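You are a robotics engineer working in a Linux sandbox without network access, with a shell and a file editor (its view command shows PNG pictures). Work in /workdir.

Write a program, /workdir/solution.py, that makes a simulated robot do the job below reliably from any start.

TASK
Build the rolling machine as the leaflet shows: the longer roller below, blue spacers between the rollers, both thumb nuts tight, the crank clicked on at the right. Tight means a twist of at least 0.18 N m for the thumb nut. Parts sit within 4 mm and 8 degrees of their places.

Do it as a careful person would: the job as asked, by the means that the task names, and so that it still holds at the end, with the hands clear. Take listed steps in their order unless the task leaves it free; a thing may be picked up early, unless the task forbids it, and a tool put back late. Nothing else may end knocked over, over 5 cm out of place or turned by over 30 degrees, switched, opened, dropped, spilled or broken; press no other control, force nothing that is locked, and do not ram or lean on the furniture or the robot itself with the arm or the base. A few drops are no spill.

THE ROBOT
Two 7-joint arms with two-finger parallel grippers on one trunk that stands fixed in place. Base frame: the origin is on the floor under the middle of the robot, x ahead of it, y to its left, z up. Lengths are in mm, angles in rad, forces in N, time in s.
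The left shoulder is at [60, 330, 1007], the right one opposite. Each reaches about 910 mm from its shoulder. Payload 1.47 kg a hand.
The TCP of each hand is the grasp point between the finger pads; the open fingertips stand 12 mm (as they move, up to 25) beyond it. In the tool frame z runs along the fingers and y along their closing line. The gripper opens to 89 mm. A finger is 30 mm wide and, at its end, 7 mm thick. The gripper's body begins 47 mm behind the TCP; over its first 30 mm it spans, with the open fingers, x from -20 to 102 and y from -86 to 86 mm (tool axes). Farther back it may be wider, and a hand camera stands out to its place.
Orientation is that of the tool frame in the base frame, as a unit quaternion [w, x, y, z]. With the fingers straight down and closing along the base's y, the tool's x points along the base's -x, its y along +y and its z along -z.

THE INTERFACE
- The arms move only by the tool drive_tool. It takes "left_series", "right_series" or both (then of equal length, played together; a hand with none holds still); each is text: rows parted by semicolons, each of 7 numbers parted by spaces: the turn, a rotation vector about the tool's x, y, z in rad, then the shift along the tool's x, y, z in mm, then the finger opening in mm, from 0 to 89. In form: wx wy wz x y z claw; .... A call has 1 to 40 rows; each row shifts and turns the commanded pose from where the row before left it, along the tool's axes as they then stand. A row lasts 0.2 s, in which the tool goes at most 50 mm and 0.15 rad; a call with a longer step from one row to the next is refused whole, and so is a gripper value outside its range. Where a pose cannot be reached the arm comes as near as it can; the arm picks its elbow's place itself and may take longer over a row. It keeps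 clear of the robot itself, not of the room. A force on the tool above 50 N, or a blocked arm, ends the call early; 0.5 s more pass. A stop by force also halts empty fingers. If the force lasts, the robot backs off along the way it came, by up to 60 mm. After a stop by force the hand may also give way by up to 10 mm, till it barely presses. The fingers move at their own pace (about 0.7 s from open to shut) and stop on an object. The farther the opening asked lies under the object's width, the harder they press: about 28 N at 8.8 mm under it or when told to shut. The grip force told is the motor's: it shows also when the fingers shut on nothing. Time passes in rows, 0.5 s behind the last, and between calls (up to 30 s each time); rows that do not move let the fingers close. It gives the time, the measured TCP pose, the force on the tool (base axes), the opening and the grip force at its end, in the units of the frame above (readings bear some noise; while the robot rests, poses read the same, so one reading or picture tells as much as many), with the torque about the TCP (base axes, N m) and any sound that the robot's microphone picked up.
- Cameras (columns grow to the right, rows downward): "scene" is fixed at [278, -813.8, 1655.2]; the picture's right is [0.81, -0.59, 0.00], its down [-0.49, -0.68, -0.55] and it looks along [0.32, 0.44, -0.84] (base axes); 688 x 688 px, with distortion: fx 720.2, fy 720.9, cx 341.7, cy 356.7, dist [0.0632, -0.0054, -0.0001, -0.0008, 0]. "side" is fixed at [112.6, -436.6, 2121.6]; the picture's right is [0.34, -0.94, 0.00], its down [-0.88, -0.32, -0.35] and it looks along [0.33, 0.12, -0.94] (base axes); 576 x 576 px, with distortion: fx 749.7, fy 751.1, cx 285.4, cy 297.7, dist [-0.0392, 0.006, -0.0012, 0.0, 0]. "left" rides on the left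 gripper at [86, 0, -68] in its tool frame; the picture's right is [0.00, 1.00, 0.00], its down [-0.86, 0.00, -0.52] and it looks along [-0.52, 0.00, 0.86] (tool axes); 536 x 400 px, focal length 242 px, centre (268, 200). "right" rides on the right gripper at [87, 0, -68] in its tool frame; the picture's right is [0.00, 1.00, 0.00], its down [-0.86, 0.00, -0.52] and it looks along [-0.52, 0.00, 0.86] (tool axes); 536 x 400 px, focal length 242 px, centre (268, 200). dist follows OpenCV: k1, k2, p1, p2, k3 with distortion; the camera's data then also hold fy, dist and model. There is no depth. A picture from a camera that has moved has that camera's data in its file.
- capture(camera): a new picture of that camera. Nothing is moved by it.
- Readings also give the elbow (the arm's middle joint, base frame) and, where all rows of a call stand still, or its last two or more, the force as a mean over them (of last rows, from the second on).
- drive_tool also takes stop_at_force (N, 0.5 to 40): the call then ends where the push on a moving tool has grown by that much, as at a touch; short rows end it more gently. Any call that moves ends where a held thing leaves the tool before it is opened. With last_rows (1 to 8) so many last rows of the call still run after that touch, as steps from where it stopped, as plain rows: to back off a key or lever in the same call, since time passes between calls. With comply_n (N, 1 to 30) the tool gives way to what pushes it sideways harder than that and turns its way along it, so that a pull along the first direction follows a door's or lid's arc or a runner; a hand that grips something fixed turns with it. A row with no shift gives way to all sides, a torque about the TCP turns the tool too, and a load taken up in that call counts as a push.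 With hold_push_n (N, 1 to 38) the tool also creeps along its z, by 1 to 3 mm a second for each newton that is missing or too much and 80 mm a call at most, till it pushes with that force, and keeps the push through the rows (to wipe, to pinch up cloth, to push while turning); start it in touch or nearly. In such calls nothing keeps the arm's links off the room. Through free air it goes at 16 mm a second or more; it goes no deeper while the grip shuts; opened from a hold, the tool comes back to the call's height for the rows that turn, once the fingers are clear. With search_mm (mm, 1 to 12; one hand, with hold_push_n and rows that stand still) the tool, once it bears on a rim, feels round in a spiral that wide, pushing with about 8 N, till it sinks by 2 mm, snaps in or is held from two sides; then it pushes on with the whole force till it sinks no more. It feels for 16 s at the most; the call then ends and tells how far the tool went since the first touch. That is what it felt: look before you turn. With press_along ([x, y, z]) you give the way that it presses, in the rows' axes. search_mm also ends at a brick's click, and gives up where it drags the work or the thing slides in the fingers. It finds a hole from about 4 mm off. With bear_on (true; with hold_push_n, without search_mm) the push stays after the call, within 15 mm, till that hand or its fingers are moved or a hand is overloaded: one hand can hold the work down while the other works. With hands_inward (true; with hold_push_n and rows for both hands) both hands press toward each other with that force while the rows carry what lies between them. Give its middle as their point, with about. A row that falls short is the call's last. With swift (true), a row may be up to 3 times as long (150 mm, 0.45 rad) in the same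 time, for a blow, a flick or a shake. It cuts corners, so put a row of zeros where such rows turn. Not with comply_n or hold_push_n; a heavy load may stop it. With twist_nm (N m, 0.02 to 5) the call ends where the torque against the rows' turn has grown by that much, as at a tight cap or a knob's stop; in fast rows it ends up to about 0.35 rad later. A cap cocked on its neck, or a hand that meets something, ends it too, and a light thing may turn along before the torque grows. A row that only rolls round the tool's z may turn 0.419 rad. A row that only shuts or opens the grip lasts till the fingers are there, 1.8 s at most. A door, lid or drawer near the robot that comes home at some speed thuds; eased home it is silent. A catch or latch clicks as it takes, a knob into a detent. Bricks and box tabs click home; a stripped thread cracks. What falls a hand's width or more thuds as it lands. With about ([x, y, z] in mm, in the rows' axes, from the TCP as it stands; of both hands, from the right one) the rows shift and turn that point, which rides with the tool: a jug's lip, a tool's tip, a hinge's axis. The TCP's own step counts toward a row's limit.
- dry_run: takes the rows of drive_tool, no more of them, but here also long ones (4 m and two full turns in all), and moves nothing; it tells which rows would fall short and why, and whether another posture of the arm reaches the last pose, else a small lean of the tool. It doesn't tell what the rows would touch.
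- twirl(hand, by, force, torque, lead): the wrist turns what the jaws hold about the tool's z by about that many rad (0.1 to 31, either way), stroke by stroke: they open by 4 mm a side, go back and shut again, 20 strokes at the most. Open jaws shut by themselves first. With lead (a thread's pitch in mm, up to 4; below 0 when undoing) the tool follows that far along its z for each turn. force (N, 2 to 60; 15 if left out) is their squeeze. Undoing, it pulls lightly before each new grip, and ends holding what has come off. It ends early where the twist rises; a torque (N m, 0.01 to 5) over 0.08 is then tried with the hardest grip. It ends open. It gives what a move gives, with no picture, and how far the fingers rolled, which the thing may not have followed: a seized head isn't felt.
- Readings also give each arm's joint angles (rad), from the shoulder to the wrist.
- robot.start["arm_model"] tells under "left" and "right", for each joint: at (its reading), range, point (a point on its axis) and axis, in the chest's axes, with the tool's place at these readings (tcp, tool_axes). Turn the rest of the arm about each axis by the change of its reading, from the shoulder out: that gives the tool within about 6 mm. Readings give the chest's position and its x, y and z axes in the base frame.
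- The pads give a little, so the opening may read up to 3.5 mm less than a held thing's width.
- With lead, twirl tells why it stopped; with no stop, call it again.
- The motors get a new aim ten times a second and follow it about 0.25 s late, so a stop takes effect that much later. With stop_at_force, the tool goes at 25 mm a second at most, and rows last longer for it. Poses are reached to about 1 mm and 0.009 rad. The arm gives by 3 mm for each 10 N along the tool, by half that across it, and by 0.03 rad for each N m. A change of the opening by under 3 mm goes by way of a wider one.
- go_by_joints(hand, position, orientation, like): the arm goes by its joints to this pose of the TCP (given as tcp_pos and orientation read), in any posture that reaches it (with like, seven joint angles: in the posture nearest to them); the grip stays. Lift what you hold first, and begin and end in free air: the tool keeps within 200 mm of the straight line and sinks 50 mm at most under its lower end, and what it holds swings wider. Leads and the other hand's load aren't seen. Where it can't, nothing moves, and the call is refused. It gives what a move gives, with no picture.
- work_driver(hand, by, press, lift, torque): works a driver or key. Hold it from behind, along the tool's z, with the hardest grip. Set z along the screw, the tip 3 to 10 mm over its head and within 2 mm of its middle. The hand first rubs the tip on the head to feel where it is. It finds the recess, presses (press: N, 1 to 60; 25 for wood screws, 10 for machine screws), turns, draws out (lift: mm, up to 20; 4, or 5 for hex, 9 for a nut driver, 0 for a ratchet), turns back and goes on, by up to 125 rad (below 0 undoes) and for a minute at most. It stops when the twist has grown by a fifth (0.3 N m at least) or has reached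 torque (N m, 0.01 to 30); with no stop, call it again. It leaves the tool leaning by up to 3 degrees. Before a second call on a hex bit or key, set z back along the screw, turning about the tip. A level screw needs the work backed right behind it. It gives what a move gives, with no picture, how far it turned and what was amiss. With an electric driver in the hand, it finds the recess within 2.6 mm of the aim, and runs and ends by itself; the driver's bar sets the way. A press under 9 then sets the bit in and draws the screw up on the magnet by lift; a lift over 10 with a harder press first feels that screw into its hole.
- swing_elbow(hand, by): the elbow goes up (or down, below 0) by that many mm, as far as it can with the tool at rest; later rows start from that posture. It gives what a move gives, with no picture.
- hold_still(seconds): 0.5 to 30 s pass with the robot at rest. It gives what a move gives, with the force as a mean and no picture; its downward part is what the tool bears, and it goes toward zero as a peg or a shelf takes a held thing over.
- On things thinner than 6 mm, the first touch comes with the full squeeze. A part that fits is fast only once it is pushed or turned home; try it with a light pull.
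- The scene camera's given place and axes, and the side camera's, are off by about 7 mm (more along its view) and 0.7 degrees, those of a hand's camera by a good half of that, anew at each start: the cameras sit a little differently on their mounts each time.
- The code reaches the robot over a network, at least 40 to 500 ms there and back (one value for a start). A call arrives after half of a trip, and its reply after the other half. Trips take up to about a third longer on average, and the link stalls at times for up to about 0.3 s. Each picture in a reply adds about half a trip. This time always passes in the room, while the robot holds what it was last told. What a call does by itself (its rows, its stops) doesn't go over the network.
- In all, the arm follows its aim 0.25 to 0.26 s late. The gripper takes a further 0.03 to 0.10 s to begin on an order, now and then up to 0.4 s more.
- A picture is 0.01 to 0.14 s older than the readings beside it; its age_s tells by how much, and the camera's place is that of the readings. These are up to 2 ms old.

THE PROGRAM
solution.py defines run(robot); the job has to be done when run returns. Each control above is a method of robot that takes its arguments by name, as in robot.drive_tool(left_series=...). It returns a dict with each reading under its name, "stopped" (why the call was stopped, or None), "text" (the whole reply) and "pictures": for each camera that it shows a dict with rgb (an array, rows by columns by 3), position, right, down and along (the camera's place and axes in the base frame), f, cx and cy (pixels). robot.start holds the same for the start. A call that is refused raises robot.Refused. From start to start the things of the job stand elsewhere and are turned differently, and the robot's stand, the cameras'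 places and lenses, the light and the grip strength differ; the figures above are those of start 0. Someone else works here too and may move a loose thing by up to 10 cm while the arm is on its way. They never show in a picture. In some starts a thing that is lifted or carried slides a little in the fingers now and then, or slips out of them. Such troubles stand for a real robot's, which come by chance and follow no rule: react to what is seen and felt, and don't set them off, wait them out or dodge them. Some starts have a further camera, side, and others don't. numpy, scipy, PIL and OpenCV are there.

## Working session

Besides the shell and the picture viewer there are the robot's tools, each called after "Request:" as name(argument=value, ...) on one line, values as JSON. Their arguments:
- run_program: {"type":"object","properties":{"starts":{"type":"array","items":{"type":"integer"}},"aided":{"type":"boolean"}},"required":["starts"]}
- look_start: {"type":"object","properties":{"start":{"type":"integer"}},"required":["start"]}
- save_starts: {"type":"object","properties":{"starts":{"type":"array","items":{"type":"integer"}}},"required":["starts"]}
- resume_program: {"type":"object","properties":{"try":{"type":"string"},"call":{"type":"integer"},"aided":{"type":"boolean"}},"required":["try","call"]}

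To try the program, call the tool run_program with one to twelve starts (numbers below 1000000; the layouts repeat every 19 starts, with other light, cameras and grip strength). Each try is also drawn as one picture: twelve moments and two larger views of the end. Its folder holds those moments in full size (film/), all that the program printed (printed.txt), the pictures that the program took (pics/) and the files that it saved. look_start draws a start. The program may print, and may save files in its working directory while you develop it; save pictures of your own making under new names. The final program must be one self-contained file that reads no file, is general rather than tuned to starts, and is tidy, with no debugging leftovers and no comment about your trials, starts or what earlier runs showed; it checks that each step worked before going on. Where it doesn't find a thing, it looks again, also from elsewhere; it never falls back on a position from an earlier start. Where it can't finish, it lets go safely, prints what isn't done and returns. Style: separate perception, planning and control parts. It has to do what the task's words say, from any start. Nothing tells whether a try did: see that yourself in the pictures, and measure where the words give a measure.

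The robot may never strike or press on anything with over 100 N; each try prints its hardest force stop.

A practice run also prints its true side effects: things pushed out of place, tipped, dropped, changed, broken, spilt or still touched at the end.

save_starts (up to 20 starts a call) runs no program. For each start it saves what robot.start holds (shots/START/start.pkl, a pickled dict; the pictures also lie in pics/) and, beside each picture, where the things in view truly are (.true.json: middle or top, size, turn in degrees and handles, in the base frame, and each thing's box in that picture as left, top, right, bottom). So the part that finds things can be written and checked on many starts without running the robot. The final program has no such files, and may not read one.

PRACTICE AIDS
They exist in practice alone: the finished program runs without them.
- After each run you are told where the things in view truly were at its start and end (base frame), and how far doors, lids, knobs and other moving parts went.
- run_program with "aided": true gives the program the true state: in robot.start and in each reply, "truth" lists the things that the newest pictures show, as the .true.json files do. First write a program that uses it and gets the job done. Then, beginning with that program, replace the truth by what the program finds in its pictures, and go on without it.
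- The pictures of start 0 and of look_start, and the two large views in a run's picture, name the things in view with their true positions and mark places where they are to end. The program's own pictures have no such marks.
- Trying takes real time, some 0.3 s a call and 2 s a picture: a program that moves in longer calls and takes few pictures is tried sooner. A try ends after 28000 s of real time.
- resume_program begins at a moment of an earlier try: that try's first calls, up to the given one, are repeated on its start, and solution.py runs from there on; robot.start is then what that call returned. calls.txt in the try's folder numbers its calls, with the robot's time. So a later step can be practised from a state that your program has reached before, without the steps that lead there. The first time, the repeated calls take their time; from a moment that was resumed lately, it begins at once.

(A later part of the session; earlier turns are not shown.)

```bash
cd /workdir && cat src/50_job.py
```

```text
# =============================================================================
# The job
# =============================================================================
STEPS = (("drive roller", 0), ("spacer", LEFT), ("spacer", RIGHT), ("plain roller", 0),
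         ("pressure block", LEFT), ("pressure block", RIGHT), ("bridge plate", 0),
         ("thumb nut", LEFT), ("thumb nut", RIGHT), ("feed plate", 0), ("crank", 0))
NUT_TORQUE, NUT_PITCH = 0.27, 1.5
ATTEMPTS = 8

# Viewpoints: the camera's place from the foot of the frame or part, and the hand's side and tilt.
ROUND_THE_FRAME = (((0, 40, 280), 90, 10), ((60, 0, 270), 0, 0), ((-30, 0, 280), 0, 30), ((0, -20, 280), -90, 25),
                   ((0, -170, 240), -90, -15), ((-130, -70, 240), -150, -15))
OVER_THE_TABLE = (((-60, -340, 310), -90, 25), ((10, -230, 300), 0, 30), ((-90, -230, 300), 0, 5), ((-90, 0, 300), 0, 5),
                  ((-70, 215, 290), 0, 5), ((10, 215, 290), 0, 25), ((80, 0, 320), 0, 20))
ROUND_A_PART = (((0, -110, 135), -90, -5), ((0, 0, 170), -45, 30), ((110, 0, 135), 0, -5))


def name_of(kind, end):
    return {LEFT: "left ", RIGHT: "right ", 0: ""}[end] + kind


class Builder:
    def __init__(self, robot):
        self.robot = robot
        self.hand = Hand(robot, "right")
        self.kinematics = Kinematics(robot.start, "right")
        self.lens = Lens()
        self.scene = None
        self.plan = None        # the plan last followed
        self.held = None        # the part in the hand, posed in tool axes
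        self.home = None        # the tool's pose with that part in its seat
        self.askew = None       # how a plate was last seen to lie off its seat
        self.handled = set()    # the kinds on which the fingers have shut in this step
        self.attempt = 0        # how often this step has gone wrong
        self.way_out = []       # tool poses that lead away from the things, the next one last
        self.done = []

    # ---- getting about and looking
    def pass_over(self, goal, via=()):
        """Goes above all things to over the goal; returns the pose that it was to get to."""
        hand = self.hand
        body = hand_points(round(hand.width if self.held else hand.opening))
        if self.held:
            body = np.r_[body, self.held.points]
        sides = self.kinematics.side(hand.pose, hand.angles[6]), self.kinematics.side(goal)
        path = route(self.scene, hand.pose, goal, sides, body, via, low=self.held and self.held.kind not in LONG_PARTS)
        if difference(hand.pose, path[0])[0] > 3:
            hand.go(path[0])
        if not hand.move(*path[1:]):
            raise Mishap("the arm was stopped on its way")
        return path[-1]

    def unwind(self, goal):
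        """Swings the arm, high over the table, into its usual posture, with the hand turned as for the goal if it can be."""
        hand, high = self.hand, self.scene.frame[:3, 3] + (-100, -100, 330)
        hand.go(shifted(hand.pose, max(self.scene.table + 200 - hand.pose[2, 3], 40) * Z))
        hand.move(pose(high, hand.pose[:3, :3]))
        for axes in (goal[:3, :3], hand_axes(self.kinematics.side(goal)), hand_axes(-90, 25), hand_axes(0)):
            angles = self.kinematics.solve(pose(high, axes), 0.03)
            if angles is not None and angles[5] > 0.3 and hand.swing(pose(high, axes), angles):
                return

    def travel(self, goal, via=(), any_posture=False):
        """Goes to the goal; an arm that falls short or has wound itself up is unwound on the way."""
        hand = self.hand
        over = self.pass_over(goal, via)
        distance, angle = difference(hand.pose, over)
        angles = self.kinematics.solve(over, 0.03)
        cramped = self.held is None and self.kinematics.cramped(hand.angles)
        if angles is not None:
            wound = cramped or np.abs(angles - hand.angles)[3:].max() > 1.6
            if distance > 8 or angle > 4 or (wound and not any_posture):
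                self.unwind(goal)
                over = self.pass_over(goal)
        if difference(over, goal)[0] > 3:
            hand.go(goal)

    def look(self):
        return View(self.hand.picture(), self.hand.pose, self.hand.width, self.lens)

    def look_from(self, viewpoints, origin):
        views = []
        for offset, side, tilt in viewpoints:
            self.hand.opening = OPEN
            self.travel(camera_pose(origin + offset, side, tilt))
            views.append(self.look())
        return views

    def look_at_post(self, end):
        """A view of the post's outside, between the open fingers."""
        self.hand.opening = OPEN
        self.travel(self.scene.frame @ pose((0, end * 135, 160), hand_axes(end * 90)))
        return self.look()

    def look_for_frame(self):
        """Views from high over the table, as many as it takes to find the frame in them."""
        first, *others = (camera_pose((x, y, 1120), 0, 30) for x, y in ((540, -440), (560, -120), (460, -280), (660, -280)))
        if not self.hand.swing(first, self.kinematics.solve(first)):
            self.hand.move(first)
        picture = self.hand.picture()
        self.lens.table_hue = learn_table_hue(picture["rgb"])
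        views = [View(picture, self.hand.pose, self.hand.width, self.lens)]
        for viewpoint in others:
            self.hand.move(viewpoint)
            views.append(self.look())
            fit = find_frame(views)
            note("rough frame", fit.pose, fit.support)
            if fit.support > 0.15:
                self.scene = Scene(fit.pose)
                return views
        raise Impasse("the frame isn't found")

    def measure_frame(self):
        """Finds the frame's exact pose and the hand camera's offset together; returns the views taken for that."""
        for aside in ((0, 0, 0), (-20, 15, 10)):
            views = self.look_from(ROUND_THE_FRAME, self.scene.frame[:3, 3] + aside)
            for reach in (15, 3):
                fit = fit_outline(views, FRAME, "red", self.scene.frame, (20, 20, 10, 0, 0, 5), reach, calibrate=True)
                self.scene.frame = fit.pose
            note("frame", fit.pose, fit.support, self.lens.mount)
            if fit.support > 0.4:
                return views
        raise Impasse("the frame can't be measured")

    def set_up(self):
        """Parks the left hand, and finds the frame, the leaflet and all parts."""
        left = Hand(self.robot, "left")
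        left.move(pose((330, 300, 1120), left.pose[:3, :3]))
        views = self.look_for_frame()
        close = self.measure_frame()
        views += self.look_from(OVER_THE_TABLE, self.scene.frame[:3, 3])
        self.scene.leaflet = [find_leaflet(views + close, self.scene.frame)]
        self.scene.update(views + close[:2], SHAPES)
        note("parts", [(p.kind, p.pose, p.support) for p in self.scene.loose])

    def survey(self, kind):
        """Looks again for the parts that are still to be built in, and from more places while one of the kind is missing."""
        wanted = [step[0] for step in STEPS[len(self.done):]]
        aside = self.attempt % 4 * np.array([-8, (-1) ** self.attempt * 15, 5])
        views = []
        for viewpoints, shift in ((OVER_THE_TABLE, aside), (ROUND_THE_FRAME, aside), (OVER_THE_TABLE, aside + (50, -45, 0))):
            views += self.look_from(viewpoints, self.scene.frame[:3, 3] + shift)
            self.scene.update(views, set(wanted), kind)
            note("survey", [(p.kind, p.pose, p.support) for p in self.scene.loose if p.kind == kind])
            if len(self.scene.loose_of(kind)) >= wanted.count(kind):
                break
        if not self.scene.loose_of(kind):
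            raise Impasse(f"no {kind} is found")

    def inspect(self, part):
        """Looks from three sides how a part really lies that has been laid on a bare spot."""
        views = self.look_from(ROUND_A_PART, part.foot)
        seen = recognise(views, part.kind, part.foot, self.scene.covers(part.foot[2], part.kind), lies(part.kind), part)
        note("  inspected", part.pose, *((seen.pose, seen.support) if seen else ()))
        if seen and seen.support > 0.3:
            part.pose, part.support = seen.pose, seen.support

    # ---- taking and laying down
    def approach(self, part, grip):
        """Comes to the part with two looks at it; False if they don't show it as it was planned for."""
        hand, views, planned = self.hand, [], part.pose
        back = grip.back(planned @ grip.tool)
        hand.opening = grip.opening
        self.travel(shifted(planned @ grip.tool, LOOK_HEIGHTS[0] * back))
        self.way_out = [hand.aim]
        for height in LOOK_HEIGHTS:
            if views:
                hand.go(shifted(part.pose @ grip.tool, height * back))
            views.append(self.look())
            seen = self.scene.look_closely(views, part)
            show(views[-1], (seen or part).solids)
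            if seen is None:
                self.scene.loose.remove(part)
                return False
            part.pose, part.support = seen.pose, seen.support
            distance, angle = difference(planned, seen.pose)
            if distance > 12 or angle > 20:
                return False
        return True

    def pick(self, part, grip):
        """Takes and lifts the part; False if it isn't found as it was planned for."""
        hand = self.hand
        try:
            if not self.approach(part, grip):
                self.back_out()
                return False
            tool = part.pose @ grip.tool
            back = grip.back(tool)
            hand.settle(shifted(tool, 24 * back), 2)
            hand.go(shifted(tool, back), force=5)
            hand.settle(tool, 2)
            self.handled.add(part.kind)
            if not hand.grip(grip.width, grip.slack):
                raise Mishap("the fingers missed it")
            self.scene.loose.remove(part)
            self.held = Part(part.kind, inverse(hand.pose) @ part.pose)
            note("  gripped", hand.width, self.held.pose @ grip.tool)
            hand.go(shifted(hand.aim, (LOOK_HEIGHTS[0] if grip.slanted else 25) * back), force=12)
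        except Mishap:
            self.scene.failed.append(part.pose @ grip.tool)
            raise
        self.way_out = []
        return True

    def let_go(self):
        if self.hand.opening == 0:
            self.hand.open(max(self.plan.grip.release, self.hand.width + 6))
        self.held = None

    def back_out(self):
        while self.way_out:
            goal = self.way_out.pop()
            self.hand.go(goal, force=15)
            if difference(self.hand.pose, goal)[0] > 2:
                self.hand.go(goal, force=15)

    def lay_down(self, place, rest):
        """Sets the held part down at the place by feel; it is then expected to lie as `rest`."""
        hold, over = self.held.pose, shifted(place, 25 * Z)
        self.travel(over @ inverse(hold), any_posture=True)
        self.way_out = [shifted(self.hand.aim, 15 * Z)]
        if self.held.kind in LONG_PARTS:
            hold = fit_held(self.look(), self.held)[0]
        self.hand.settle(over @ inverse(hold), 2)
        went = self.hand.feel(-33 * Z, 4)
        if went < 20:       # the arm's own jolt may have passed for a touch
            went += self.hand.feel((went - 33) * Z, 6)
        note("  laid", went)
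        self.let_go()
        self.scene.loose.insert(0, rest)
        self.back_out()

    def put_back(self):
        """Lays the held part where the plan has room for it, or else on a bare spot, turned as it is held."""
        plan, kind = self.plan, self.held.kind
        try:
            self.lay_down(*((plan.target, plan.rest) if plan.rest else (plan.part.pose, plan.part)))
        except Mishap:
            if self.held is None or self.hand.held_width is None:
                raise
            place = pose(barest_spot(self.scene)) @ resting(kind, (self.hand.pose @ self.held.pose)[:3, :3])
            self.lay_down(place, Part(kind, place))

    def fetch(self, kind, end):
        """Takes a part of the kind in a grip for fitting it, after laying it out for that if need be."""
        for _ in range(ATTEMPTS):
            plan = make_plan(self.kinematics, self.scene, kind, end)
            if plan is None:
                raise Mishap("none is known that can be taken")
            self.plan = plan
            note("  plan", plan.part.kind, plan.part.pose, plan.part.pose @ plan.grip.tool, plan.grip.width, plan.grip.opening, *((plan.target, plan.rest.pose) if plan.rest else ()))
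            if self.pick(plan.part, plan.grip):
                if plan.rest is None:
                    self.home = self.scene.frame @ plan.target @ plan.grip.tool
                    return
                self.lay_down(plan.target, plan.rest)
                if plan.part.kind in self.scene.tumbled:
                    self.inspect(plan.rest)
        raise Mishap("it doesn't lie so that it can be taken")

    # ---- fitting
    def line_up(self, target, via):
        """Holds the part right before its seat, by a look at both; returns the shift that is left to go."""
        scene, kind = self.scene, self.held.kind
        shifts = way_in(kind)
        if self.way_out:
            self.back_out()
        else:
            self.travel(scene.frame @ shifted(target, shifts[0]) @ inverse(self.held.pose), via)
        view = self.look()
        hold, slide = fit_held(view, self.held)
        load = placed(SHAPES[kind], view.tool @ hold)
        fit = fit_outline([view], FRAME, "red", scene.frame, (1.5, 1.5, 0.5, 0, 0, 0.1), 3, load + scene.machine[len(FRAME):])
        note("  frame", fit.support, fit.points, inverse(scene.frame) @ fit.pose)
        show(view, load, placed(FRAME, fit.pose))
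        if kind not in LONG_PARTS and slide > SLID + 0.5 * self.attempt:
            raise Mishap("it has slid in the fingers")
        tools = [fit.pose @ shifted(target, shift) @ inverse(hold) for shift in shifts]
        self.home, self.way_out = tools[-1], tools[:1]
        for tool in tools[1:-2]:
            self.hand.go(tool)
            self.way_out.append(tool)
        self.hand.settle(tools[-2])
        self.way_out.append(tools[-2])
        note("  above", inverse(tools[-2]) @ self.hand.pose)
        return tools[-1][:3, 3] - tools[-2][:3, 3]

    def push_in(self, way):
        """Pushes a roller or plate along the way, feeling round if it is stopped; True if it is in.

        A plate that is well down its pins slides the last bit when it is let go.
        """
        length, roller = np.linalg.norm(way), "roller" in self.plan.part.kind
        went = self.hand.feel(way * (length + 2) / length, 10)
        note("  pushed", went, "of", length)
        if went < length - (2 if roller else 3):
            went += self.hand.search(way / length, 10, 3)
            note("  searched", went, "of", length)
        return went > length - (2 if roller else 7)

    def drop_in(self, way):
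        """Starts a spacer or block in its slot, and lets it slide on down; False if the slot isn't found."""
        grip = self.plan.grip
        went = self.hand.feel(way, 8, 1)
        note("  pushed", went, "of", np.linalg.norm(way))
        if went < np.linalg.norm(way) - 2.2:
            return False
        self.hand.open(grip.release)
        self.hand.go(shifted(self.home, 3 * Z))     # so that the fingers can't shut on the post
        if self.hand.grip(grip.width):
            raise Mishap("it sticks in the slot")
        return True

    def screw_on(self, way):
        """Sets the nut on the stud and tightens it; False if the stud isn't found."""
        went = self.hand.feel(way * 0.6, 4, 1)
        note("  pushed", went)
        if went < 5.5:
            went += self.hand.search(-Z, 6, 3)
            note("  searched", went)
        if went < 5.5:
            return False
        self.tighten()
        return True

    def tighten(self):
        """Turns the nut till the torque is there, with the nut down on the bridge."""
        hand, self.held = self.hand, None
        for _ in range(5):
            stopped = hand.twirl(31, lead=NUT_PITCH, torque=NUT_TORQUE)
            if stopped:
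                break
        note("  tight at", hand.pose[2, 3] - self.home[2, 3])
        if "torque asked for" not in stopped or hand.pose[2, 3] > self.home[2, 3] + 5:
            raise Mishap("it doesn't get tight")

    def click_on(self, way):
        """Starts the crank on the stub and presses it home; False if it isn't fast then."""
        went = self.hand.feel(way, 8, 1)
        note("  pushed", went, "of", np.linalg.norm(way))
        if went < 8:
            went += self.hand.search(self.scene.frame[:3, 1], 10, 3)
            note("  searched", went)
        return went > 8 and self.press_home()

    def press_home(self):
        """Presses the crank till it clicks; True if it then stands a light pull."""
        hand, grip, inward = self.hand, self.plan.grip, self.scene.frame[:3, 1]
        for beyond in (14, 22):
            left = (self.home - hand.pose)[:3, 3] @ inward
            hand.feel((left + beyond) * inward, 34, 1)
            note("  pressed to", (self.home - hand.pose)[:3, 3] @ inward, hand.sounds)
            hand.feel(-3 * inward, 30)
            if "snap" in hand.sounds:
                break
        hand.open(grip.release)
        hand.grip(grip.width)
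        hand.feel(-10 * inward, 4, 1)
        note("  pulled to", (self.home - hand.pose)[:3, 3] @ inward)
        return (self.home - hand.pose)[:3, 3] @ inward < 5

    def fit(self, kind, end):
        """Fetches a part and puts it in; where it meets an edge, it is offered a little to either side."""
        self.fetch(kind, end)
        fasten = {"spacer": self.drop_in, "pressure block": self.drop_in, "thumb nut": self.screw_on,
                  "crank": self.click_on}.get(kind, self.push_in)
        via = apply(self.scene.frame, [(-115, -POST_Y - 30, 0), (-115, POST_Y - 30, 0)]) if end == LEFT else ()
        for offset in (0, 0, 1.2, -1.2, 2.4, -2.4):
            self.hand.sounds = ""
            if fasten(self.line_up(shifted(self.plan.target, offset * X), via)):
                return
        raise Mishap("it doesn't go in")

    def fasten_again(self, kind):
        """Takes hold of a part that is at its seat after a mishap, but may be loose or askew, and makes it fast."""
        hand, grip = self.hand, self.plan.grip
        if self.askew is not None:
            tool = self.askew @ self.home
            lift = max(tool[2, 3] - self.home[2, 3], 0) + 2
            hand.opening = grip.opening
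            self.travel(shifted(tool, 70 * Z))
            self.way_out = [hand.aim]
            hand.go(tool)
            if hand.grip(grip.width):
                hand.go(shifted(self.home, lift * Z))
                self.push_in(-lift * Z)
        elif kind == "thumb nut":
            hand.opening = 0
            self.travel(shifted(self.home, 40 * Z))
            self.way_out = [hand.aim]
            hand.feel(-32 * Z, 3, 1)
            top = hand.pose
            hand.go(shifted(top, 6 * Z))
            hand.open(grip.opening)
            hand.go(shifted(top, -GRIP_DEPTHS[kind] * Z))
            self.tighten()
        elif kind == "crank":
            outward = -self.scene.frame[:3, 1]
            hand.opening = grip.opening
            self.travel(shifted(self.home, 35 * outward))
            self.way_out = [hand.aim]
            hand.go(shifted(self.home, 4 * outward))
            if not (hand.grip(grip.width) and self.press_home()):
                raise Mishap("it doesn't click on")

    # ---- checking and starting over
    def sits(self, kind, end):
        """Whether looks from the side show the part at its seat, or a nut on its way there; notes a plate that is askew."""
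        scene, views, self.askew = self.scene, [], None
        place = scene.frame @ seat(kind, end)
        lifts = (0, 5, 10) if kind == "thumb nut" else (0,)
        for post in (LEFT, RIGHT) if kind == "feed plate" else (end or RIGHT,):
            views.append(self.look_at_post(post))
            value = max(presence(views[-1], kind, shifted(place, lift * Z), scene.machine) for lift in lifts)
            note("  presence", kind, post, value)
            show(views[-1], placed(SHAPES[kind], place))
            if value < 0.6:
                return False
        if kind == "feed plate":
            seen, askew = measure_plate(views, Part(kind, place), scene.machine)
            note("  plate", inverse(place) @ seen, askew)
            self.askew = seen @ inverse(place) if askew else None
        return True

    def get_clear(self):
        """Gets the hand away from the things, and lays down what it still holds; a hand that is caught lets go."""
        if self.held is None or self.hand.held_width is None:
            self.let_go()
        try:
            self.back_out()
        except Mishap:
            self.let_go()
            self.way_out = self.way_out or [self.hand.pose @ pose(-30 * Z)]
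            raise
        if self.held:
            self.put_back()

    def install(self, kind, end):
        """Does one step of the leaflet and checks it; after a mishap it takes stock and tries again."""
        self.home, self.handled = None, set()
        for self.attempt in range(ATTEMPTS):
            try:
                self.get_clear()
                if self.home is not None and self.sits(kind, end):
                    self.fasten_again(kind)
                else:
                    if self.attempt:
                        self.survey(kind)
                    self.fit(kind, end)
                self.let_go()
                self.back_out()
                if self.sits(kind, end) and self.askew is None:
                    return
                raise Mishap("it isn't seen in its place")
            except Mishap as mishap:
                print(f"The {name_of(kind, end)}: {mishap}.")
                note("MISHAP", kind, end, mishap)
                self.scene.tumbled |= self.handled
        raise Impasse(f"the {name_of(kind, end)} can't be fitted")

    def build(self):
        if self.scene is None:
            self.set_up()
        for kind, end in STEPS[len(self.done):]:
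            mark(self)
            note("STEP", (kind, end))
            self.install(kind, end)
            self.scene.built.append(Part(kind, self.scene.frame @ seat(kind, end)))
            self.done.append((kind, end))

    def withdraw(self):
        if self.scene:
            self.get_clear()
            self.travel(pose(self.scene.frame[:3, 3] + (-120, -200, 260), hand_axes(0)))


def run(robot):
    builder = Builder(robot)
    for action in (builder.build, builder.withdraw):
        try:
            action()
        except (Mishap, Impasse) as trouble:
            print(f"Stopped: {trouble}.")
    missing = [name_of(*step) for step in STEPS if step not in builder.done]
    print(f"Not done: {', '.join(missing)}." if missing else "The machine is built.")
```

```bash
cd /workdir && sed -n 284,370p src/20_perception.py; cat dev/scatter.py dev/askew.py dev/lg.py
```

```text
            cell = np.unravel_index(best.argmax(), best.shape)
            found.append((best[cell], *(self.origin + self.CELL * np.array(cell)), best_yaw[cell]))
            taken = np.zeros(np.add(best.shape, 2 * radius), np.uint8)
            window = tuple(slice(k, k + 2 * radius + 1) for k in cell)
            taken[window] = self.footprint(shape, best_yaw[cell], radius)
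            best[cv2.dilate(taken, np.ones((7, 7), np.uint8))[radius:-radius, radius:-radius] > 0] = -1.0
        return found


WORKSPACE = TopMap((200, -820), (950, 140))


def find_frame(views):
    """The frame's rough pose, found by its base plate."""
    fits = []
    for _, x, y, yaw in WORKSPACE.matches(WORKSPACE.agreed(views, "red", TABLE_GUESS + 7), FRAME[:1], range(-28, 29, 4), 2):
        fits.append(fit_outline(views, FRAME, "red", pose((x, y, TABLE_GUESS), turn(Z, yaw)), (20, 20, 10, 0, 0, 5), 15))
    return max(fits, key=lambda fit: fit.support)


def find_leaflet(views, frame):
    """The leaflet's stand as a wedge, found by the edge at which the table ends behind the frame."""
    area = TopMap(frame[:3, 3] + (60, -330, 0), frame[:3, 3] + (400, 330, 0))
    hidden = np.uint8(area.agreed(views, "table", frame[2, 3], placed(FRAME, frame)) < 0.2)
    hidden = cv2.morphologyEx(hidden, cv2.MORPH_OPEN, np.ones((15, 15), np.uint8))
    columns = np.arange(area.cells[1])
    depth = np.cumprod(hidden[::-1], axis=0).sum(axis=0)
    edge = area.origin + area.CELL * np.c_[area.cells[0] - depth, columns]
    behind = edge[np.abs(edge[:, 1] - frame[1, 3]) < 90]
    slope = theilslopes(behind[:, 0], behind[:, 1])[0]
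    offset = np.median(behind[:, 0] - slope * behind[:, 1])
    on_line = edge[np.abs(edge[:, 0] - offset - slope * edge[:, 1]) < 12, 1]
    low, high = on_line.min() - 8, on_line.max() + 8
    corners = [(offset + slope * y + back, y, frame[2, 3] + up) for y in (low, high) for back, up in ((0, 0), (155, 275), (300, 0))]
    return np.array(corners)


@dataclass(eq=False)
class Part:
    kind: str
    pose: np.ndarray
    support: float = 0.0    # how well the pictures have borne the pose out

    @property
    def solids(self):
        return placed(SHAPES[self.kind], self.pose)

    @property
    def points(self):
        return apply(self.pose, shape_points(self.kind))

    @property
    def foot(self):
        """The point under the part's middle, on what it rests on."""
        corners = np.concatenate(self.solids)
        return np.r_[(corners.min(axis=0) + corners.max(axis=0))[:2] / 2, corners[:, 2].min()]

    @property
    def upright(self):
        return self.pose[2, 2] > 0.9

    @property
    def flat(self):
        """Upright or upside down."""
        return abs(self.pose[2, 2]) > 0.9


def refit(views, part, covers, reach=4.0, rise=0.5):
    """The part's pose once more, as it rests: free to slide and turn, and to be `rise` higher or lower."""
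    foot = pose(part.foot)
    shape = placed(SHAPES[part.kind], inverse(foot) @ part.pose)
    yaw = 0 if part.kind == "thumb nut" and part.flat else 15
    fit = fit_outline(views, shape, MATERIALS[part.kind], foot, (reach, reach, rise, 0, 0, yaw), reach, covers)
    return Part(part.kind, fit.pose @ inverse(foot) @ part.pose, fit.support if fit.points > 15 else 0.0)


def clearest(views, solids, covers, count=4):
    """The views that show the solids largest and least hidden."""
    def worth(view):
        mask = view.silhouette(solids)
        free = np.count_nonzero(mask & ~view.silhouette([*view.hand, *covers], 2)) / max(np.count_nonzero(mask), 1)
        framed = np.mean([view.shows(point, 5) for point in corners[::max(len(corners) // 12, 1)]])
        return (free * framed) ** 4 * view.scale_at(corners[0])

    corners = np.concatenate(solids)
    ranked = sorted(((worth(view), number) for number, view in enumerate(views) if view.shows(corners.mean(axis=0))))
    return [views[number] for value, number in ranked[::-1][:count] if value > 0.01]

# ---- development only: lets the small parts fall near the frame, to practise finding and taking them again ----
def _scatter(self, kinds):
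    rng = np.random.default_rng(int(abs(self.scene.frame[0, 3]) * 1000) % 100000)
    for kind in kinds:
        try:
            self.fetch(kind, RIGHT if kind != 'crank' else 0) if kind != 'crank' else None
            if kind == 'crank':
                self.plan = Planner(self.kinematics, self.scene, self.scene.loose_of(kind)[0]).moving()
                self.pick(self.plan.part, self.plan.grip)
            xy = rng.uniform((-130, -200), (-20, 80)) if kind != 'crank' else rng.uniform((-60, -210), (20, -130))
            goal = pose(apply(self.scene.frame, (*xy, rng.uniform(95, 150))), self.hand.pose[:3, :3])
            self.pass_over(goal)
            self.hand.opening, self.hand.held_width, self.held = self.hand.width + 12, None, None
            a = rng.uniform(0, 6.28)
            self.hand.move(nudged(shifted(self.hand.aim, (14 * np.cos(a), 14 * np.sin(a), 10)), np.r_[0, 0, 0, rng.normal(0, 0.1, 3)]), step=10)
            note('SCATTERED', kind, xy, self.hand.pose[2, 3])
        except Mishap as m:
            note('scatter mishap', m)
            self.get_clear()
        self.scene.tumbled.add(kind)
def _build(self):
    self.set_up()
    for kind, end in STEPS:
        if (kind, end) == ('pressure block', LEFT):
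            _scatter(self, ['pressure block', 'pressure block', 'thumb nut', 'thumb nut'])
        if kind == 'crank':
            _scatter(self, ['crank'])
        mark(self)
        note("STEP", (kind, end))
        try:
            self.install(kind, end)
        except Impasse as e:
            print('IMPASSE', e); note('IMPASSE', e)
        self.scene.built.append(Part(kind, self.scene.frame @ seat(kind, end)))
        self.done.append((kind, end))
Builder.build = _build

# ---- development only: leaves the feed plate askew once ----
_push = Builder.push_in
def _push_askew(self, way):
    if self.plan.part.kind == 'feed plate' and not getattr(self, '_did', False):
        self._did = True
        end = 1 if int(self.scene.frame[1, 3] * 1000) % 3 else -1
        pin = pose(apply(self.scene.frame, (PIN_X, end * POST_Y, 90)))
        self.hand.go(pin @ pose(rotation=turn(Z, -end * 2.5)) @ inverse(pin) @ self.hand.aim)
        self.hand.feel(-9 * Z, 3, 1)
        self.let_go()
        note('ASKEW', end)
        raise Mishap('left askew')
    return _push(self, way)
Builder.push_in = _push_askew
import sys,re
run,a,b=sys.argv[1],int(sys.argv[2]),int(sys.argv[3]); n=0
for l in open(f'/workdir/runs/{run}/log.txt'):
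    m=re.match(r' +#(\d+)',l)
    if m: n=int(m[1])
    if a<=n<=b and 'SHOW' not in l:
        l=re.sub(r'M \([^)]*\) ','',l); l=re.sub(r"\{'stopped.*",'',l); l=l.replace("{'stop_at_force': ",'{').replace('drive_tool','d'); l=re.sub(r'(\.\d)0\b',r'\1',l); l=re.sub(r' +',' ',l)
        print(l.rstrip()[:int(sys.argv[4]) if len(sys.argv)>4 else 200])
```

```bash
cd /workdir && ls runs | tail -20; grep -vE "^ +#|SHOW" runs/020_start1/log.txt | cut -c1-260 | sed -n 55,140p
```

```text
016_start2
016_start5
016_start9
017_start1
017_start12
017_start18
017_start4
018_start25
018_start28
018_start31
018_start33
018_start34
018_start35
018_start36
018_start37
019_start28
020_start1
020_start10
020_start12
020_start7
  seen pressure block 0.76 0.78 <[-0.   0.  -0.3] [0.  0.  0.4]>
  gripped 13.80 <[ 0.7 -0.3 -0.7] [ 0.1 -0.2  0.1]>
SCATTERED pressure block [-124.2  -31.9] 879.00
  plan pressure block <[ 526.8 -430.2  740.1] [  0.    0.  107.8]> <[ 526.8 -430.2  772. ] [ 145.4 -106.1    0. ]> 14 30
  seen pressure block 0.76 0.84 <[-0.6 -0.7 -0.1] [0.  0.  3.1]>
  seen pressure block 0.73 0.77 <[-0.  -0.1 -0.3] [0.  0.  0.4]>
  gripped 13.90 <[0.1 0.2 0.2] [ 0.1  0.2 -0. ]>
SCATTERED pressure block [-41.66  27.59] 906.90
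  plan thumb nut <[ 540.  -602.   740.1] [0. 0. 0.]> <[ 540.  -602.   767.9] [173.9 -46.6   0. ]> 27.50 43.50
  seen thumb nut 0.77 0.95 <[-0.2  0.1  0.2] [0. 0. 0.]>
  seen thumb nut 0.73 0.95 <[ 0.3 -0.3  0.3] [0. 0. 0.]>
  gripped 27.90 <[-0.2 -0.2 -0.2] [0.3 0.2 0.1]>
SCATTERED thumb nut [-109.46 -151.66] 896.90
  plan thumb nut <[ 540.4 -476.8  740.1] [0. 0. 0.]> <[ 540.4 -476.8  767.9] [173.9 -46.6   0. ]> 27.50 43.50
  seen thumb nut 0.73 0.95 <[ 0.3 -0.4  0.2] [0. 0. 0.]>
  seen thumb nut 0.68 0.95 <[ 0.2 -0.3  0.4] [0. 0. 0.]>
  gripped 27.30 <[-0.   0.2  0.1] [-0.2  0.3 -0.3]>
SCATTERED thumb nut [-31.24 -48.89] 939.00
MARK 211
STEP (pressure block 1)
MISHAP pressure block 1 none is known that can be taken
survey ((pressure block <[ 490.4 -331.8  740.1] [  0.    0.  126.7]> 0.60) (pressure block <[ 571.6 -277.1  759.5] [-79.4  62.2  79.4]> 0.35))
  plan pressure block <[ 490.4 -331.8  740.1] [  0.    0.  126.7]> <[ 490.4 -331.8  772. ] [ 80.8 160.9   0. ]> 14 30
  seen pressure block 0.93 0.77 <[ 0.7  0.3 -0.1] [ 0.   0.  -0.5]>
  seen pressure block 0.96 0.84 <[ 0.1 -0.1 -0.4] [0.  0.  0.1]>
  gripped 14.20 <[ 0.1  0.2 -0.2] [0.2 0.1 0.2]>
  in hand 26 0.92 <[ 1.3 -0.2  0.7] [ 0.1 -0.3 -0.2]> 1.49 0.88 <[ 1.3 -0.2  1.1] [ 0.1  1.  -0.2]> 1.61
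  frame 1.00 258 <[ 0.4 -0.1 -0.3] [ 0.  0. -0.]>
  above <[-0.4 -0.1  0.2] [0.2 0.1 0. ]>
  pushed 3.95 of 8.00
  in hand 24 1.00 <[ 1.4 -0.3  0.7] [ 0.  -0.2 -0.1]> 1.55 0.96 <[ 1.  -0.3  1.3] [ 0.2  0.2 -0.3]> 1.62
  frame 1.00 263 <[ 0.2 -0.3 -0.1] [ 0.  0. -0.]>
  above <[ 0.1 -0.5 -0.1] [0.1 0.2 0.1]>
  pushed 3.55 of 8.00
  in hand 25 1.00 <[ 1.6 -0.3  0.9] [ 0.1 -0.3 -0.2]> 1.82 0.96 <[ 1.  -0.4  1.6] [ 0.2  0.2 -0.4]> 1.85
  frame 0.97 262 <[ 0.3 -0.1 -0.4] [ 0.  0. -0.]>
  above <[0.8 0.1 0.2] [0.2 0.1 0. ]>
  pushed 2.83 of 8.00
  in hand 25 0.92 <[ 1.6 -0.1  0.8] [ 0.1 -0.2 -0.1]> 1.79 0.92 <[ 1.2 -0.1  1.5] [ 0.2  0.7 -0.3]> 1.84
  frame 1.00 262 <[ 0.3 -0.3 -0.3] [ 0.  0. -0.]>
  above <[0.4 0.3 0. ] [0.2 0.3 0.1]>
  pushed 8.03 of 8.00
  presence pressure block 1 0.88
MARK 276
STEP (pressure block -1)
  plan pressure block <[ 571.6 -277.1  759.5] [-79.4  62.2  79.4]> <[ 566.1 -270.8  778.8] [-136.7  -44.9  -75.8]> 21.30 31.30 <[ 544.2 -558.5  752. ] [-79.4  62.2  79.4]> <[ 544.2 -558.5  752. ] [-79.4  62.2  79.4]>
  seen pressure block 0.70 0.72 <[ 0.   0.  -4.3] [-8.2  0.   0. ]>
  seen pressure block 0.63 0.60 <[-0. -0. -0.] [-1.9  0.   0. ]>
  gripped 22.80 <[-0.4 -0.2 -0.7] [-0.1 -0.1  0. ]>
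  laid 25.75
  inspected <[ 544.2 -558.5  752. ] [-79.4  62.2  79.4]> <[ 544.4 -549.9  740. ] [ 0.   0.  99.1]> 0.69
  plan pressure block <[ 544.4 -549.9  740. ] [ 0.   0.  99.1]> <[ 544.4 -549.9  772. ] [ 136.9 -116.8    0. ]> 14 30
  seen pressure block 0.76 0.81 <[ 0.1  1.3 -0.1] [0.  0.  4.2]>
  seen pressure block 0.73 0.86 <[ 0.2  0.1 -0.4] [0.  0.  0.2]>
  gripped 13.90 <[ 0.2  0.5 -0.5] [ 0.2 -0.1 -0. ]>
  in hand 23 1.00 <[ 1.  -0.7  0.6] [-0.  -0.1 -0.2]> 1.16 0.92 <[ 0.6 -0.7  1.1] [ 0.1  0.  -0.3]> 1.15
  frame 0.92 254 <[-0.2  0.2  0.2] [0.  0.  0.1]>
  above <[-0.3 -0.1 -0.7] [-0.1 -0.  -0.1]>
  pushed 4.47 of 8.00
  in hand 24 0.92 <[ 0.9 -0.6  0.5] [ 0.  -0.1 -0.2]> 1.01 0.92 <[ 0.5 -0.6  1. ] [ 0.1 -0.1 -0.3]> 1.03
  frame 0.93 255 <[-0.2  0.3  0.2] [0.  0.  0.1]>
  above <[0.3 0.2 0. ] [-0.  -0.2 -0.1]>
  pushed 7.52 of 8.00
  presence pressure block -1 0.86
MARK 343
STEP (bridge plate 0)
  plan bridge plate <[653.8 -46.9 760.2] [  0.    0.  170.9]> <[653.8 -46.9 776.8] [137.  116.8   0. ]> 56 74
  seen bridge plate 1.00 0.97 <[-0.8 -0.2 -0.6] [0. 0. 0.]>
  seen bridge plate 1.00 0.98 <[0.1 0.1 0. ] [0. 0. 0.]>
  gripped 56.00 <[0.  0.2 0.5] [-0.1  0.1 -0.1]>
  in hand 355 0.99 <[-0.1  1.2 -0.8] [-0.1 -0.1 -0.1]> 0.25 0.99 <[-0.1  1.2 -0.8] [-0.  -0.1 -0.1]> 0.26
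  frame 1.00 31 <[ 0.2 -0.3 -0.1] [0. 0. 0.]>
  above <[ 0.4  0.3 -0.2] [0.  0.  0.2]>
  pushed 22.99 of 23.50
  presence bridge plate -1 0.97
MARK 367
STEP (thumb nut 1)
  plan thumb nut <[ 653.6 -460.5  740.1] [0. 0. 0.]> <[ 653.6 -460.5  767.9] [173.9 -46.6   0. ]> 27.50 43.50
  seen thumb nut 0.75 0.96 <[ 0.3 -0.1  0.2] [0. 0. 0.]>
  seen thumb nut 0.72 0.97 <[ 0.2 -0.2  0.4] [0. 0. 0.]>
  gripped 27.50 <[-0.1  0.5 -0.1] [-0.1 -0.1 -0.3]>
  in hand 44 0.93 <[-0.1 -0.7  0. ] [ 0.2 -0.5  0. ]> 0.05 0.91 <[-0.8 -0.7  0.6] [ 0.2 -1.4 -0. ]> 0.03
  frame 1.00 183 <[ 0.3 -0.2 -0.4] [ 0.  0. -0.]>
  above <[0.5 0.  0.5] [-0.4  0.  -0.1]>
  pushed 8.26
  tight at 3.43
```

```bash
cd /workdir && grep -vE "^ +#|SHOW" runs/020_start10/log.txt | cut -c1-260 | sed -n 55,175p
```

```text
  seen pressure block 0.83 0.89 <[ 0.   0.2 -0.2] [0.  0.  1.2]>
  gripped 14.00 <[-0.1  0.4  0.2] [ 0.2 -0.2  0.1]>
SCATTERED pressure block [ -38.6  -175.51] 864.00
  plan thumb nut <[ 478.  -529.3  739.8] [0. 0. 0.]> <[ 478.  -529.3  767.6] [173.9 -46.6   0. ]> 27.50 43.50
  seen thumb nut 0.00 0.00 <[0. 0. 0.] [0. 0. 0.]>
  plan thumb nut <[ 469.  -597.6  739.8] [0. 0. 0.]> <[ 469.  -597.6  767.6] [173.9 -46.6   0. ]> 27.50 43.50
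  seen thumb nut 0.55 0.97 <[-0.3 -2.   0.1] [0. 0. 0.]>
  seen thumb nut 0.50 0.97 <[0.1 0.4 0.5] [0. 0. 0.]>
scatter mishap the hand met something
  plan thumb nut <[ 468.8 -599.2  740.5] [0. 0. 0.]> <[ 468.8 -599.2  768.3] [155.9 -90.    0. ]> 27.50 43.50
  seen thumb nut 0.51 0.97 <[-0.4 -0.7  0.1] [0. 0. 0.]>
  seen thumb nut 0.47 0.89 <[0.  0.1 0.3] [0. 0. 0.]>
  gripped 27.90 <[-0.2  0.1  0.7] [-0.2 -0.1  0.1]>
SCATTERED thumb nut [-42.85  -2.82] 906.80
MARK 194
STEP (pressure block 1)
  plan pressure block <[418.8 103.2 739.9] [  0.    0.  129.6]> <[418.8 103.2 771.8] [ 76.6 162.9   0. ]> 14 30
  seen pressure block 0.29 0.34 <[-2.1 -2.5  0. ] [ 0.   0.  -4.3]>
MISHAP pressure block 1 none is known that can be taken
survey ((pressure block <[ 470.3 -438.5  746.6] [ 15.  119.7 119.7]> 0.67) (pressure block <[ 426.9 -531.1  746.7] [74.2 61.1 61.1]> 0.65) (pressure block <[663.1 136.4 739.9] [  0.    0.  166.6]> 0.33) (pressure block <[411.1  99.1 746.7] [58.2 84.2 84.2]> 0.
  plan pressure block <[ 470.3 -438.5  746.6] [ 15.  119.7 119.7]> <[ 461.9 -427.1  770.4] [160.2 -20.1  66.3]> 18.00 34.00 <[ 548.7 -598.4  746.8] [ 76.  -57.6 -57.6]> <[ 548.7 -598.4  746.8] [ 76.  -57.6 -57.6]>
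  seen pressure block 0.67 0.75 <[-0.4 -0.1  0.7] [ 0.  -1.9 -0. ]>
  seen pressure block 0.46 0.76 <[ 0.  -0.3 -0.7] [ 0.  -0.7 -0. ]>
  gripped 18.10 <[-0.4  0.2  0. ] [0.3 0.3 0.2]>
  laid 25.34
  inspected <[ 548.7 -598.4  746.8] [ 76.  -57.6 -57.6]> <[ 531.2 -605.8  746.6] [61.  80.8 80.8]> 0.68
  plan pressure block <[ 531.2 -605.8  746.6] [61.  80.8 80.8]> <[ 528.  -606.8  768.7] [-152.   -21.2  -79.1]> 23.80 39.80 <[ 538.4 -599.2  760.1] [152.9  64.6   8.5]> <[ 540.1 -600.8  739.9] [-0.  -0.  45.8]>
  seen pressure block 0.55 0.73 <[ 1.  -0.1  1.8] [0.  0.5 0. ]>
  seen pressure block 0.60 0.75 <[-0.1 -0.3 -0.4] [ 0.  -0.6 -0. ]>
  gripped 23.70 <[-0.1  0.1  0.3] [-0.1 -0.2 -0.1]>
MISHAP pressure block 1 it slipped out of the fingers
survey ((pressure block <[ 426.8 -530.9  746.7] [74.8 59.9 59.9]> 0.76) (pressure block <[ 525.3 -640.8  746.8] [ 31.8 108.8 108.8]> 0.68) (pressure block <[663.4 127.3 739.9] [  0.    0.  164.6]> 0.30))
  plan pressure block <[ 426.8 -530.9  746.7] [74.8 59.9 59.9]> <[ 447.6 -535.6  768.8] [ -13.7 -124.4   -7.1]> 23.80 39.80 <[ 592.3 -601.2  742.7] [  10.8  -13.4 -101.9]> <[ 590.1 -600.7  739.9] [  -0.     0.  -102.6]>
  seen pressure block 0.71 0.88 <[-1.  -0.1 -1.7] [0.  2.4 0. ]>
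  seen pressure block 0.73 0.89 <[ 0.3 -0.4  0.2] [ 0.  -1.4 -0. ]>
  gripped 23.50 <[-0.2  0.1  0.6] [-0.1 -0.1 -0.2]>
  laid 25.54
  inspected <[ 590.1 -600.7  739.9] [  -0.     0.  -102.6]> <[ 597.5 -602.1  739.8] [ 0.   0.  77.5]> 0.60
  plan pressure block <[ 597.5 -602.1  739.8] [ 0.   0.  77.5]> <[ 597.5 -602.1  771.7] [ 112.7 -140.3   -0. ]> 14 30
  seen pressure block 0.79 0.89 <[-0.1  0.1 -0.1] [ 0.   0.  -0.5]>
  seen pressure block 0.81 0.92 <[ 0.   0.  -0.3] [0.  0.  0.7]>
  gripped 14.10 <[ 0.3 -0.2  0.2] [ 0.1  0.2 -0. ]>
MISHAP pressure block 1 it slipped out of the fingers
  presence pressure block 1 0.00
survey ((pressure block <[ 524.2 -642.2  746.7] [ 29.1 110.7 110.7]> 0.61) (pressure block <[ 560.2 -604.5  746.7] [74.5 60.5 60.5]> 0.60))
  plan pressure block <[ 524.2 -642.2  746.7] [ 29.1 110.7 110.7]> <[ 522.6 -645.2  768.8] [-120.6  -70.4  -62.8]> 23.80 39.80 <[ 488.2 -639.8  760.1] [144.   84.   11.1]> <[ 490.2 -641.   739.9] [-0.  -0.  60.5]>
  seen pressure block 0.54 0.70 <[ 0.8 -0.1  2.1] [ 0.  -6.7 -0. ]>
  seen pressure block 0.51 0.78 <[-0.4 -0.3 -0.5] [ 0.  -0.7 -0. ]>
  gripped 24.20 <[-0.3 -0.4 -0.3] [ 0.3 -0.  -0.1]>
  laid 24.55
  inspected <[ 490.2 -641.   739.9] [-0.  -0.  60.5]> <[ 492.9 -643.7  739.7] [ 0.   0.  59.1]> 0.71
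  plan pressure block <[ 492.9 -643.7  739.7] [ 0.   0.  59.1]> <[ 492.9 -643.7  771.7] [  88.7 -156.6   -0. ]> 14 30
  seen pressure block 0.79 0.90 <[-0.6  0.2 -0.1] [0. 0. 1.]>
  seen pressure block 0.88 0.92 <[ 0.2  0.  -0.1] [ 0.   0.  -0.3]>
  gripped 13.90 <[-0.   0.2 -0.6] [-0.1 -0.2  0.1]>
  in hand 27 0.89 <[-1.9  0.5 -0.5] [ 0.2  0.5 -0.1]> 1.85 0.96 <[-3.1  0.5  0.5] [ 0.2  0.3 -0.1]> 2.00
  frame 1.00 261 <[ 0.2 -0.1 -0.1] [ 0.  0. -0.]>
  above <[-0.4  0.  -0. ] [ 0.1 -0.1 -0.2]>
  pushed 7.48 of 8.00
  presence pressure block 1 0.89
MARK 390
STEP (pressure block -1)
  plan pressure block <[ 560.2 -604.5  746.7] [74.5 60.5 60.5]> <[ 558.3 -604.1  770.4] [161.4 -16.7  66.9]> 23.80 39.80 <[ 538.3 -599.3  761.7] [151.6  67.8   8.9]> <[ 540.1 -600.8  739.9] [-0.   0.  48.2]>
  seen pressure block 0.55 0.85 <[-1.1 -0.1 -1.7] [ 0.  -0.2 -0. ]>
  seen pressure block 0.57 0.86 <[ 1.  -0.3  0.2] [0. 0. 0.]>
  gripped 23.70 <[-0.   0.6  0.2] [0.  0.1 0. ]>
  laid 25.84
  inspected <[ 540.1 -600.8  739.9] [-0.   0.  48.2]> <[ 543.4 -604.3  739.8] [ 0.   0.  47.5]> 0.73
  plan pressure block <[ 543.4 -604.3  739.8] [ 0.   0.  47.5]> <[ 543.4 -604.3  771.7] [164.7  72.5   0. ]> 14 30
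  seen pressure block 0.93 0.88 <[ 0.9  0.2 -0.1] [0.  0.  0.9]>
  seen pressure block 0.96 0.91 <[-0.2  0.1 -0.3] [ 0.   0.  -0.5]>
  gripped 13.80 <[-0.9  0.1  0.6] [ 0.2 -0.1  0. ]>
  in hand 26 0.92 <[0.5 1.1 0.4] [ 0.3  0.  -0.1]> 0.64 0.92 <[-0.3  1.1  1.2] [ 0.3  0.1 -0.1]> 0.54
  frame 0.96 250 <[-0.2 -0.3  0.3] [0. 0. 0.]>
  above <[ 0.3 -0.1  0. ] [-0.  -0.  -0.1]>
  pushed 8.43 of 8.00
  presence pressure block -1 0.84
MARK 442
STEP (bridge plate 0)
  plan bridge plate <[ 508.2 -114.   760.1] [0.  0.  8.3]> <[ 508.2 -114.   776.8] [117.8 136.1   0. ]> 56 74
  seen bridge plate 1.00 0.93 <[-0.7 -0.4 -1.4] [ 0.  0. -0.]>
  seen bridge plate 0.66 0.94 <[0.9 0.3 0.5] [ 0.   0.  -0.1]>
  gripped 55.90 <[ 0.5 -0.3  0.2] [-0.2  0.2  0.3]>
  in hand 371 0.97 <[ 1.8  1.  -0.7] [ 0.1 -0.2 -0.2]> 1.79 0.97 <[ 1.8  1.  -0.7] [ 0.1 -0.2 -0.2]> 1.79
  frame 1.00 19 <[-0.2 -0.2 -0. ] [ 0.  0. -0.]>
  above <[ 0.  -0.4  0.2] [ 0.2 -0.2  0.1]>
  pushed 23.27 of 23.50
  presence bridge plate -1 0.98
MARK 466
STEP (thumb nut 1)
  plan thumb nut <[ 465.5 -565.9  739.9] [0. 0. 0.]> <[ 465.5 -565.9  767.7] [173.9 -46.6   0. ]> 27.50 43.50
  seen thumb nut 0.73 0.95 <[-0.2 -0.6  0.2] [0. 0. 0.]>
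  seen thumb nut 0.66 0.96 <[ 0.2 -0.5  0.5] [0. 0. 0.]>
  gripped 27.60 <[-0.2  0.6  0.1] [-0.   0.4  0.1]>
  in hand 46 0.85 <[-0.1  0.6 -0. ] [-0.4 -0.6  0. ]> 0.06 0.83 <[-0.5  0.6  0.2] [-0.4 -1.6 -0. ]> 0.08
  frame 0.99 186 <[ 0.  -0.1 -0.4] [ 0.  0. -0.]>
  above <[-0.3  0.3 -0.5] [-0.1 -0.2  0. ]>
  pushed 8.22
  tight at -1.09
  presence thumb nut 1 0.86
MARK 492
STEP (thumb nut -1)
MISHAP thumb nut -1 none is known that can be taken
survey ((thumb nut <[ 517.5 -341.7  761. ] [90.  -2.4 -2.4]> 0.51) (thumb nut <[494.6 136.5 739.9] [0. 0. 0.]> 0.44) (thumb nut <[503.8 114.9 747.4] [0. 0. 0.]> 0.39))
  plan thumb nut <[ 517.5 -341.7  761. ] [90.  -2.4 -2.4]> <[ 511.7 -348.4  785.9] [168.1  -4.4  61.2]> 14.00 24.00 <[ 533.6 -604.   753.6] [54.3 88.7 88.7]> <[ 533.6 -604.   753.6] [54.3 88.7 88.7]>
  seen thumb nut 0.40 0.74 <[ 0.4  0.  -1.2] [ 0. -2. -0.]>
  seen thumb nut 0.32 0.81 <[-1.4  0.  -0.7] [0.  7.4 0. ]>
MISHAP thumb nut -1 the hand met something
survey ((thumb nut <[ 519.2 -360.6  761.1] [  3.8 125.5 125.5]> 0.35) (thumb nut <[507.9 121.7 747.4] [0. 0. 0.]> 0.35))
  plan thumb nut <[507.9 121.7 747.4] [0. 0. 0.]> <[507.9 121.7 775.2] [155.9  90.    0. ]> 27.50 43.50
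  seen thumb nut 0.18 0.31 <[ 5.4  0.1 -0. ] [0. 0. 0.]>
  plan thumb nut <[ 519.2 -360.6  761.1] [  3.8 125.5 125.5]> <[ 509.2 -353.   786. ] [168.   -5.1  61.1]> 14.00 24.00 <[ 546.6 -597.7  753.6] [ 79.8 -49.4 -49.4]> <[ 546.6 -597.7  753.6] [ 79.8 -49.4 -49.4]>
  seen thumb nut 0.24 0.80 <[-1.2  0.  -0.5] [0.  3.5 0. ]>
  seen thumb nut 0.30 0.90 <[-0.6  0.  -3.5] [0.  2.9 0. ]>
MISHAP thumb nut -1 the hand met something
survey ((thumb nut <[ 523.1 -353.8  747.4] [0. 0. 0.]> 0.60) (thumb nut <[511.2 104.7 761.1] [  38.1 -103.9 -103.9]> 0.54))
  plan thumb nut <[ 523.1 -353.8  747.4] [0. 0. 0.]> <[ 511.  -353.8  775.7] [157.4   0.   87.3]> 27.40 37.40 <[ 540.1 -600.8  739.9] [  -0.   -0. -150.]> <[ 540.1 -600.8  739.9] [  -0.   -0. -150.]>
  seen thumb nut 0.81 0.90 <[ 0.3 -0.1  0.1] [0. 0. 0.]>
  seen thumb nut 0.72 0.90 <[0.1 0.  0.1] [0. 0. 0.]>
  gripped 27.60 <[ 0.3 -0.  -0.2] [-0.2 -0.2  0.1]>
MISHAP thumb nut -1 the arm doesn't get there
```

```bash
cd /workdir && grep -vE "^ +#|SHOW" runs/020_start1/log.txt | cut -c1-230 | sed -n 140,175p; grep -n "MISHAP" runs/020_start1/log.txt | head -5; grep -n "MISHAP thumb nut -1 the arm" runs/020_start10/log.txt | head -2
```

```text
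  tight at 3.43
  presence thumb nut 1 0.84
MARK 394
STEP (thumb nut -1)
MISHAP thumb nut -1 none is known that can be taken
survey ((thumb nut <[ 576.9 -350.   747.6] [0. 0. 0.]> 0.49))
  plan thumb nut <[ 576.9 -350.   747.6] [0. 0. 0.]> <[ 568.3 -341.4  775.9] [130.4 -54.   72.3]> 27.30 37.30 <[ 542.  -549.7  740.1] [  0.   0. 120.]> <[ 542.  -549.7  740.1] [  0.   0. 120.]>
  seen thumb nut 0.91 0.81 <[0.4 0.4 0.1] [0. 0. 0.]>
  seen thumb nut 0.66 0.85 <[ 0.  -0.1  0.1] [0. 0. 0.]>
  gripped 27.70 <[ 1.   0.4 -1.3] [0.1 0.4 0.2]>
MISHAP thumb nut -1 the arm doesn't get there
MISHAP thumb nut -1 the arm doesn't get there
MISHAP thumb nut -1 the arm doesn't get there
MISHAP thumb nut -1 the arm doesn't get there
MISHAP thumb nut -1 the arm doesn't get there
MISHAP thumb nut -1 the arm doesn't get there
MISHAP thumb nut -1 the arm doesn't get there
IMPASSE the right thumb nut can't be fitted
MARK 595
STEP (feed plate 0)
MISHAP feed plate 0 the arm doesn't get there
MISHAP feed plate 0 the arm doesn't get there
MISHAP feed plate 0 the arm doesn't get there
MISHAP feed plate 0 the arm doesn't get there
MISHAP feed plate 0 the arm doesn't get there
MISHAP feed plate 0 the arm doesn't get there
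MISHAP feed plate 0 the arm doesn't get there
MISHAP feed plate 0 the arm doesn't get there
IMPASSE the feed plate can't be fitted
  seen crank 0.61 0.88 <[-0.9  0.2 -0. ] [ 0.   0.  -0.5]>
  seen crank 0.59 0.87 <[ 0.1  0.1 -0.1] [0. 0. 0.]>
  gripped 21.80 <[-0.3  0.1  0.2] [-0.1  0.  -0.1]>
SCATTERED crank [ -55.78 -161.97] 878.40
MARK 830
STEP (crank 0)
MISHAP crank 0 none is known that can be taken
129:MISHAP spacer -1 none is known that can be taken
312:MISHAP pressure block 1 none is known that can be taken
586:MISHAP thumb nut -1 none is known that can be taken
632:MISHAP thumb nut -1 the arm doesn't get there
660:MISHAP thumb nut -1 the arm doesn't get there
822:MISHAP thumb nut -1 the arm doesn't get there
```

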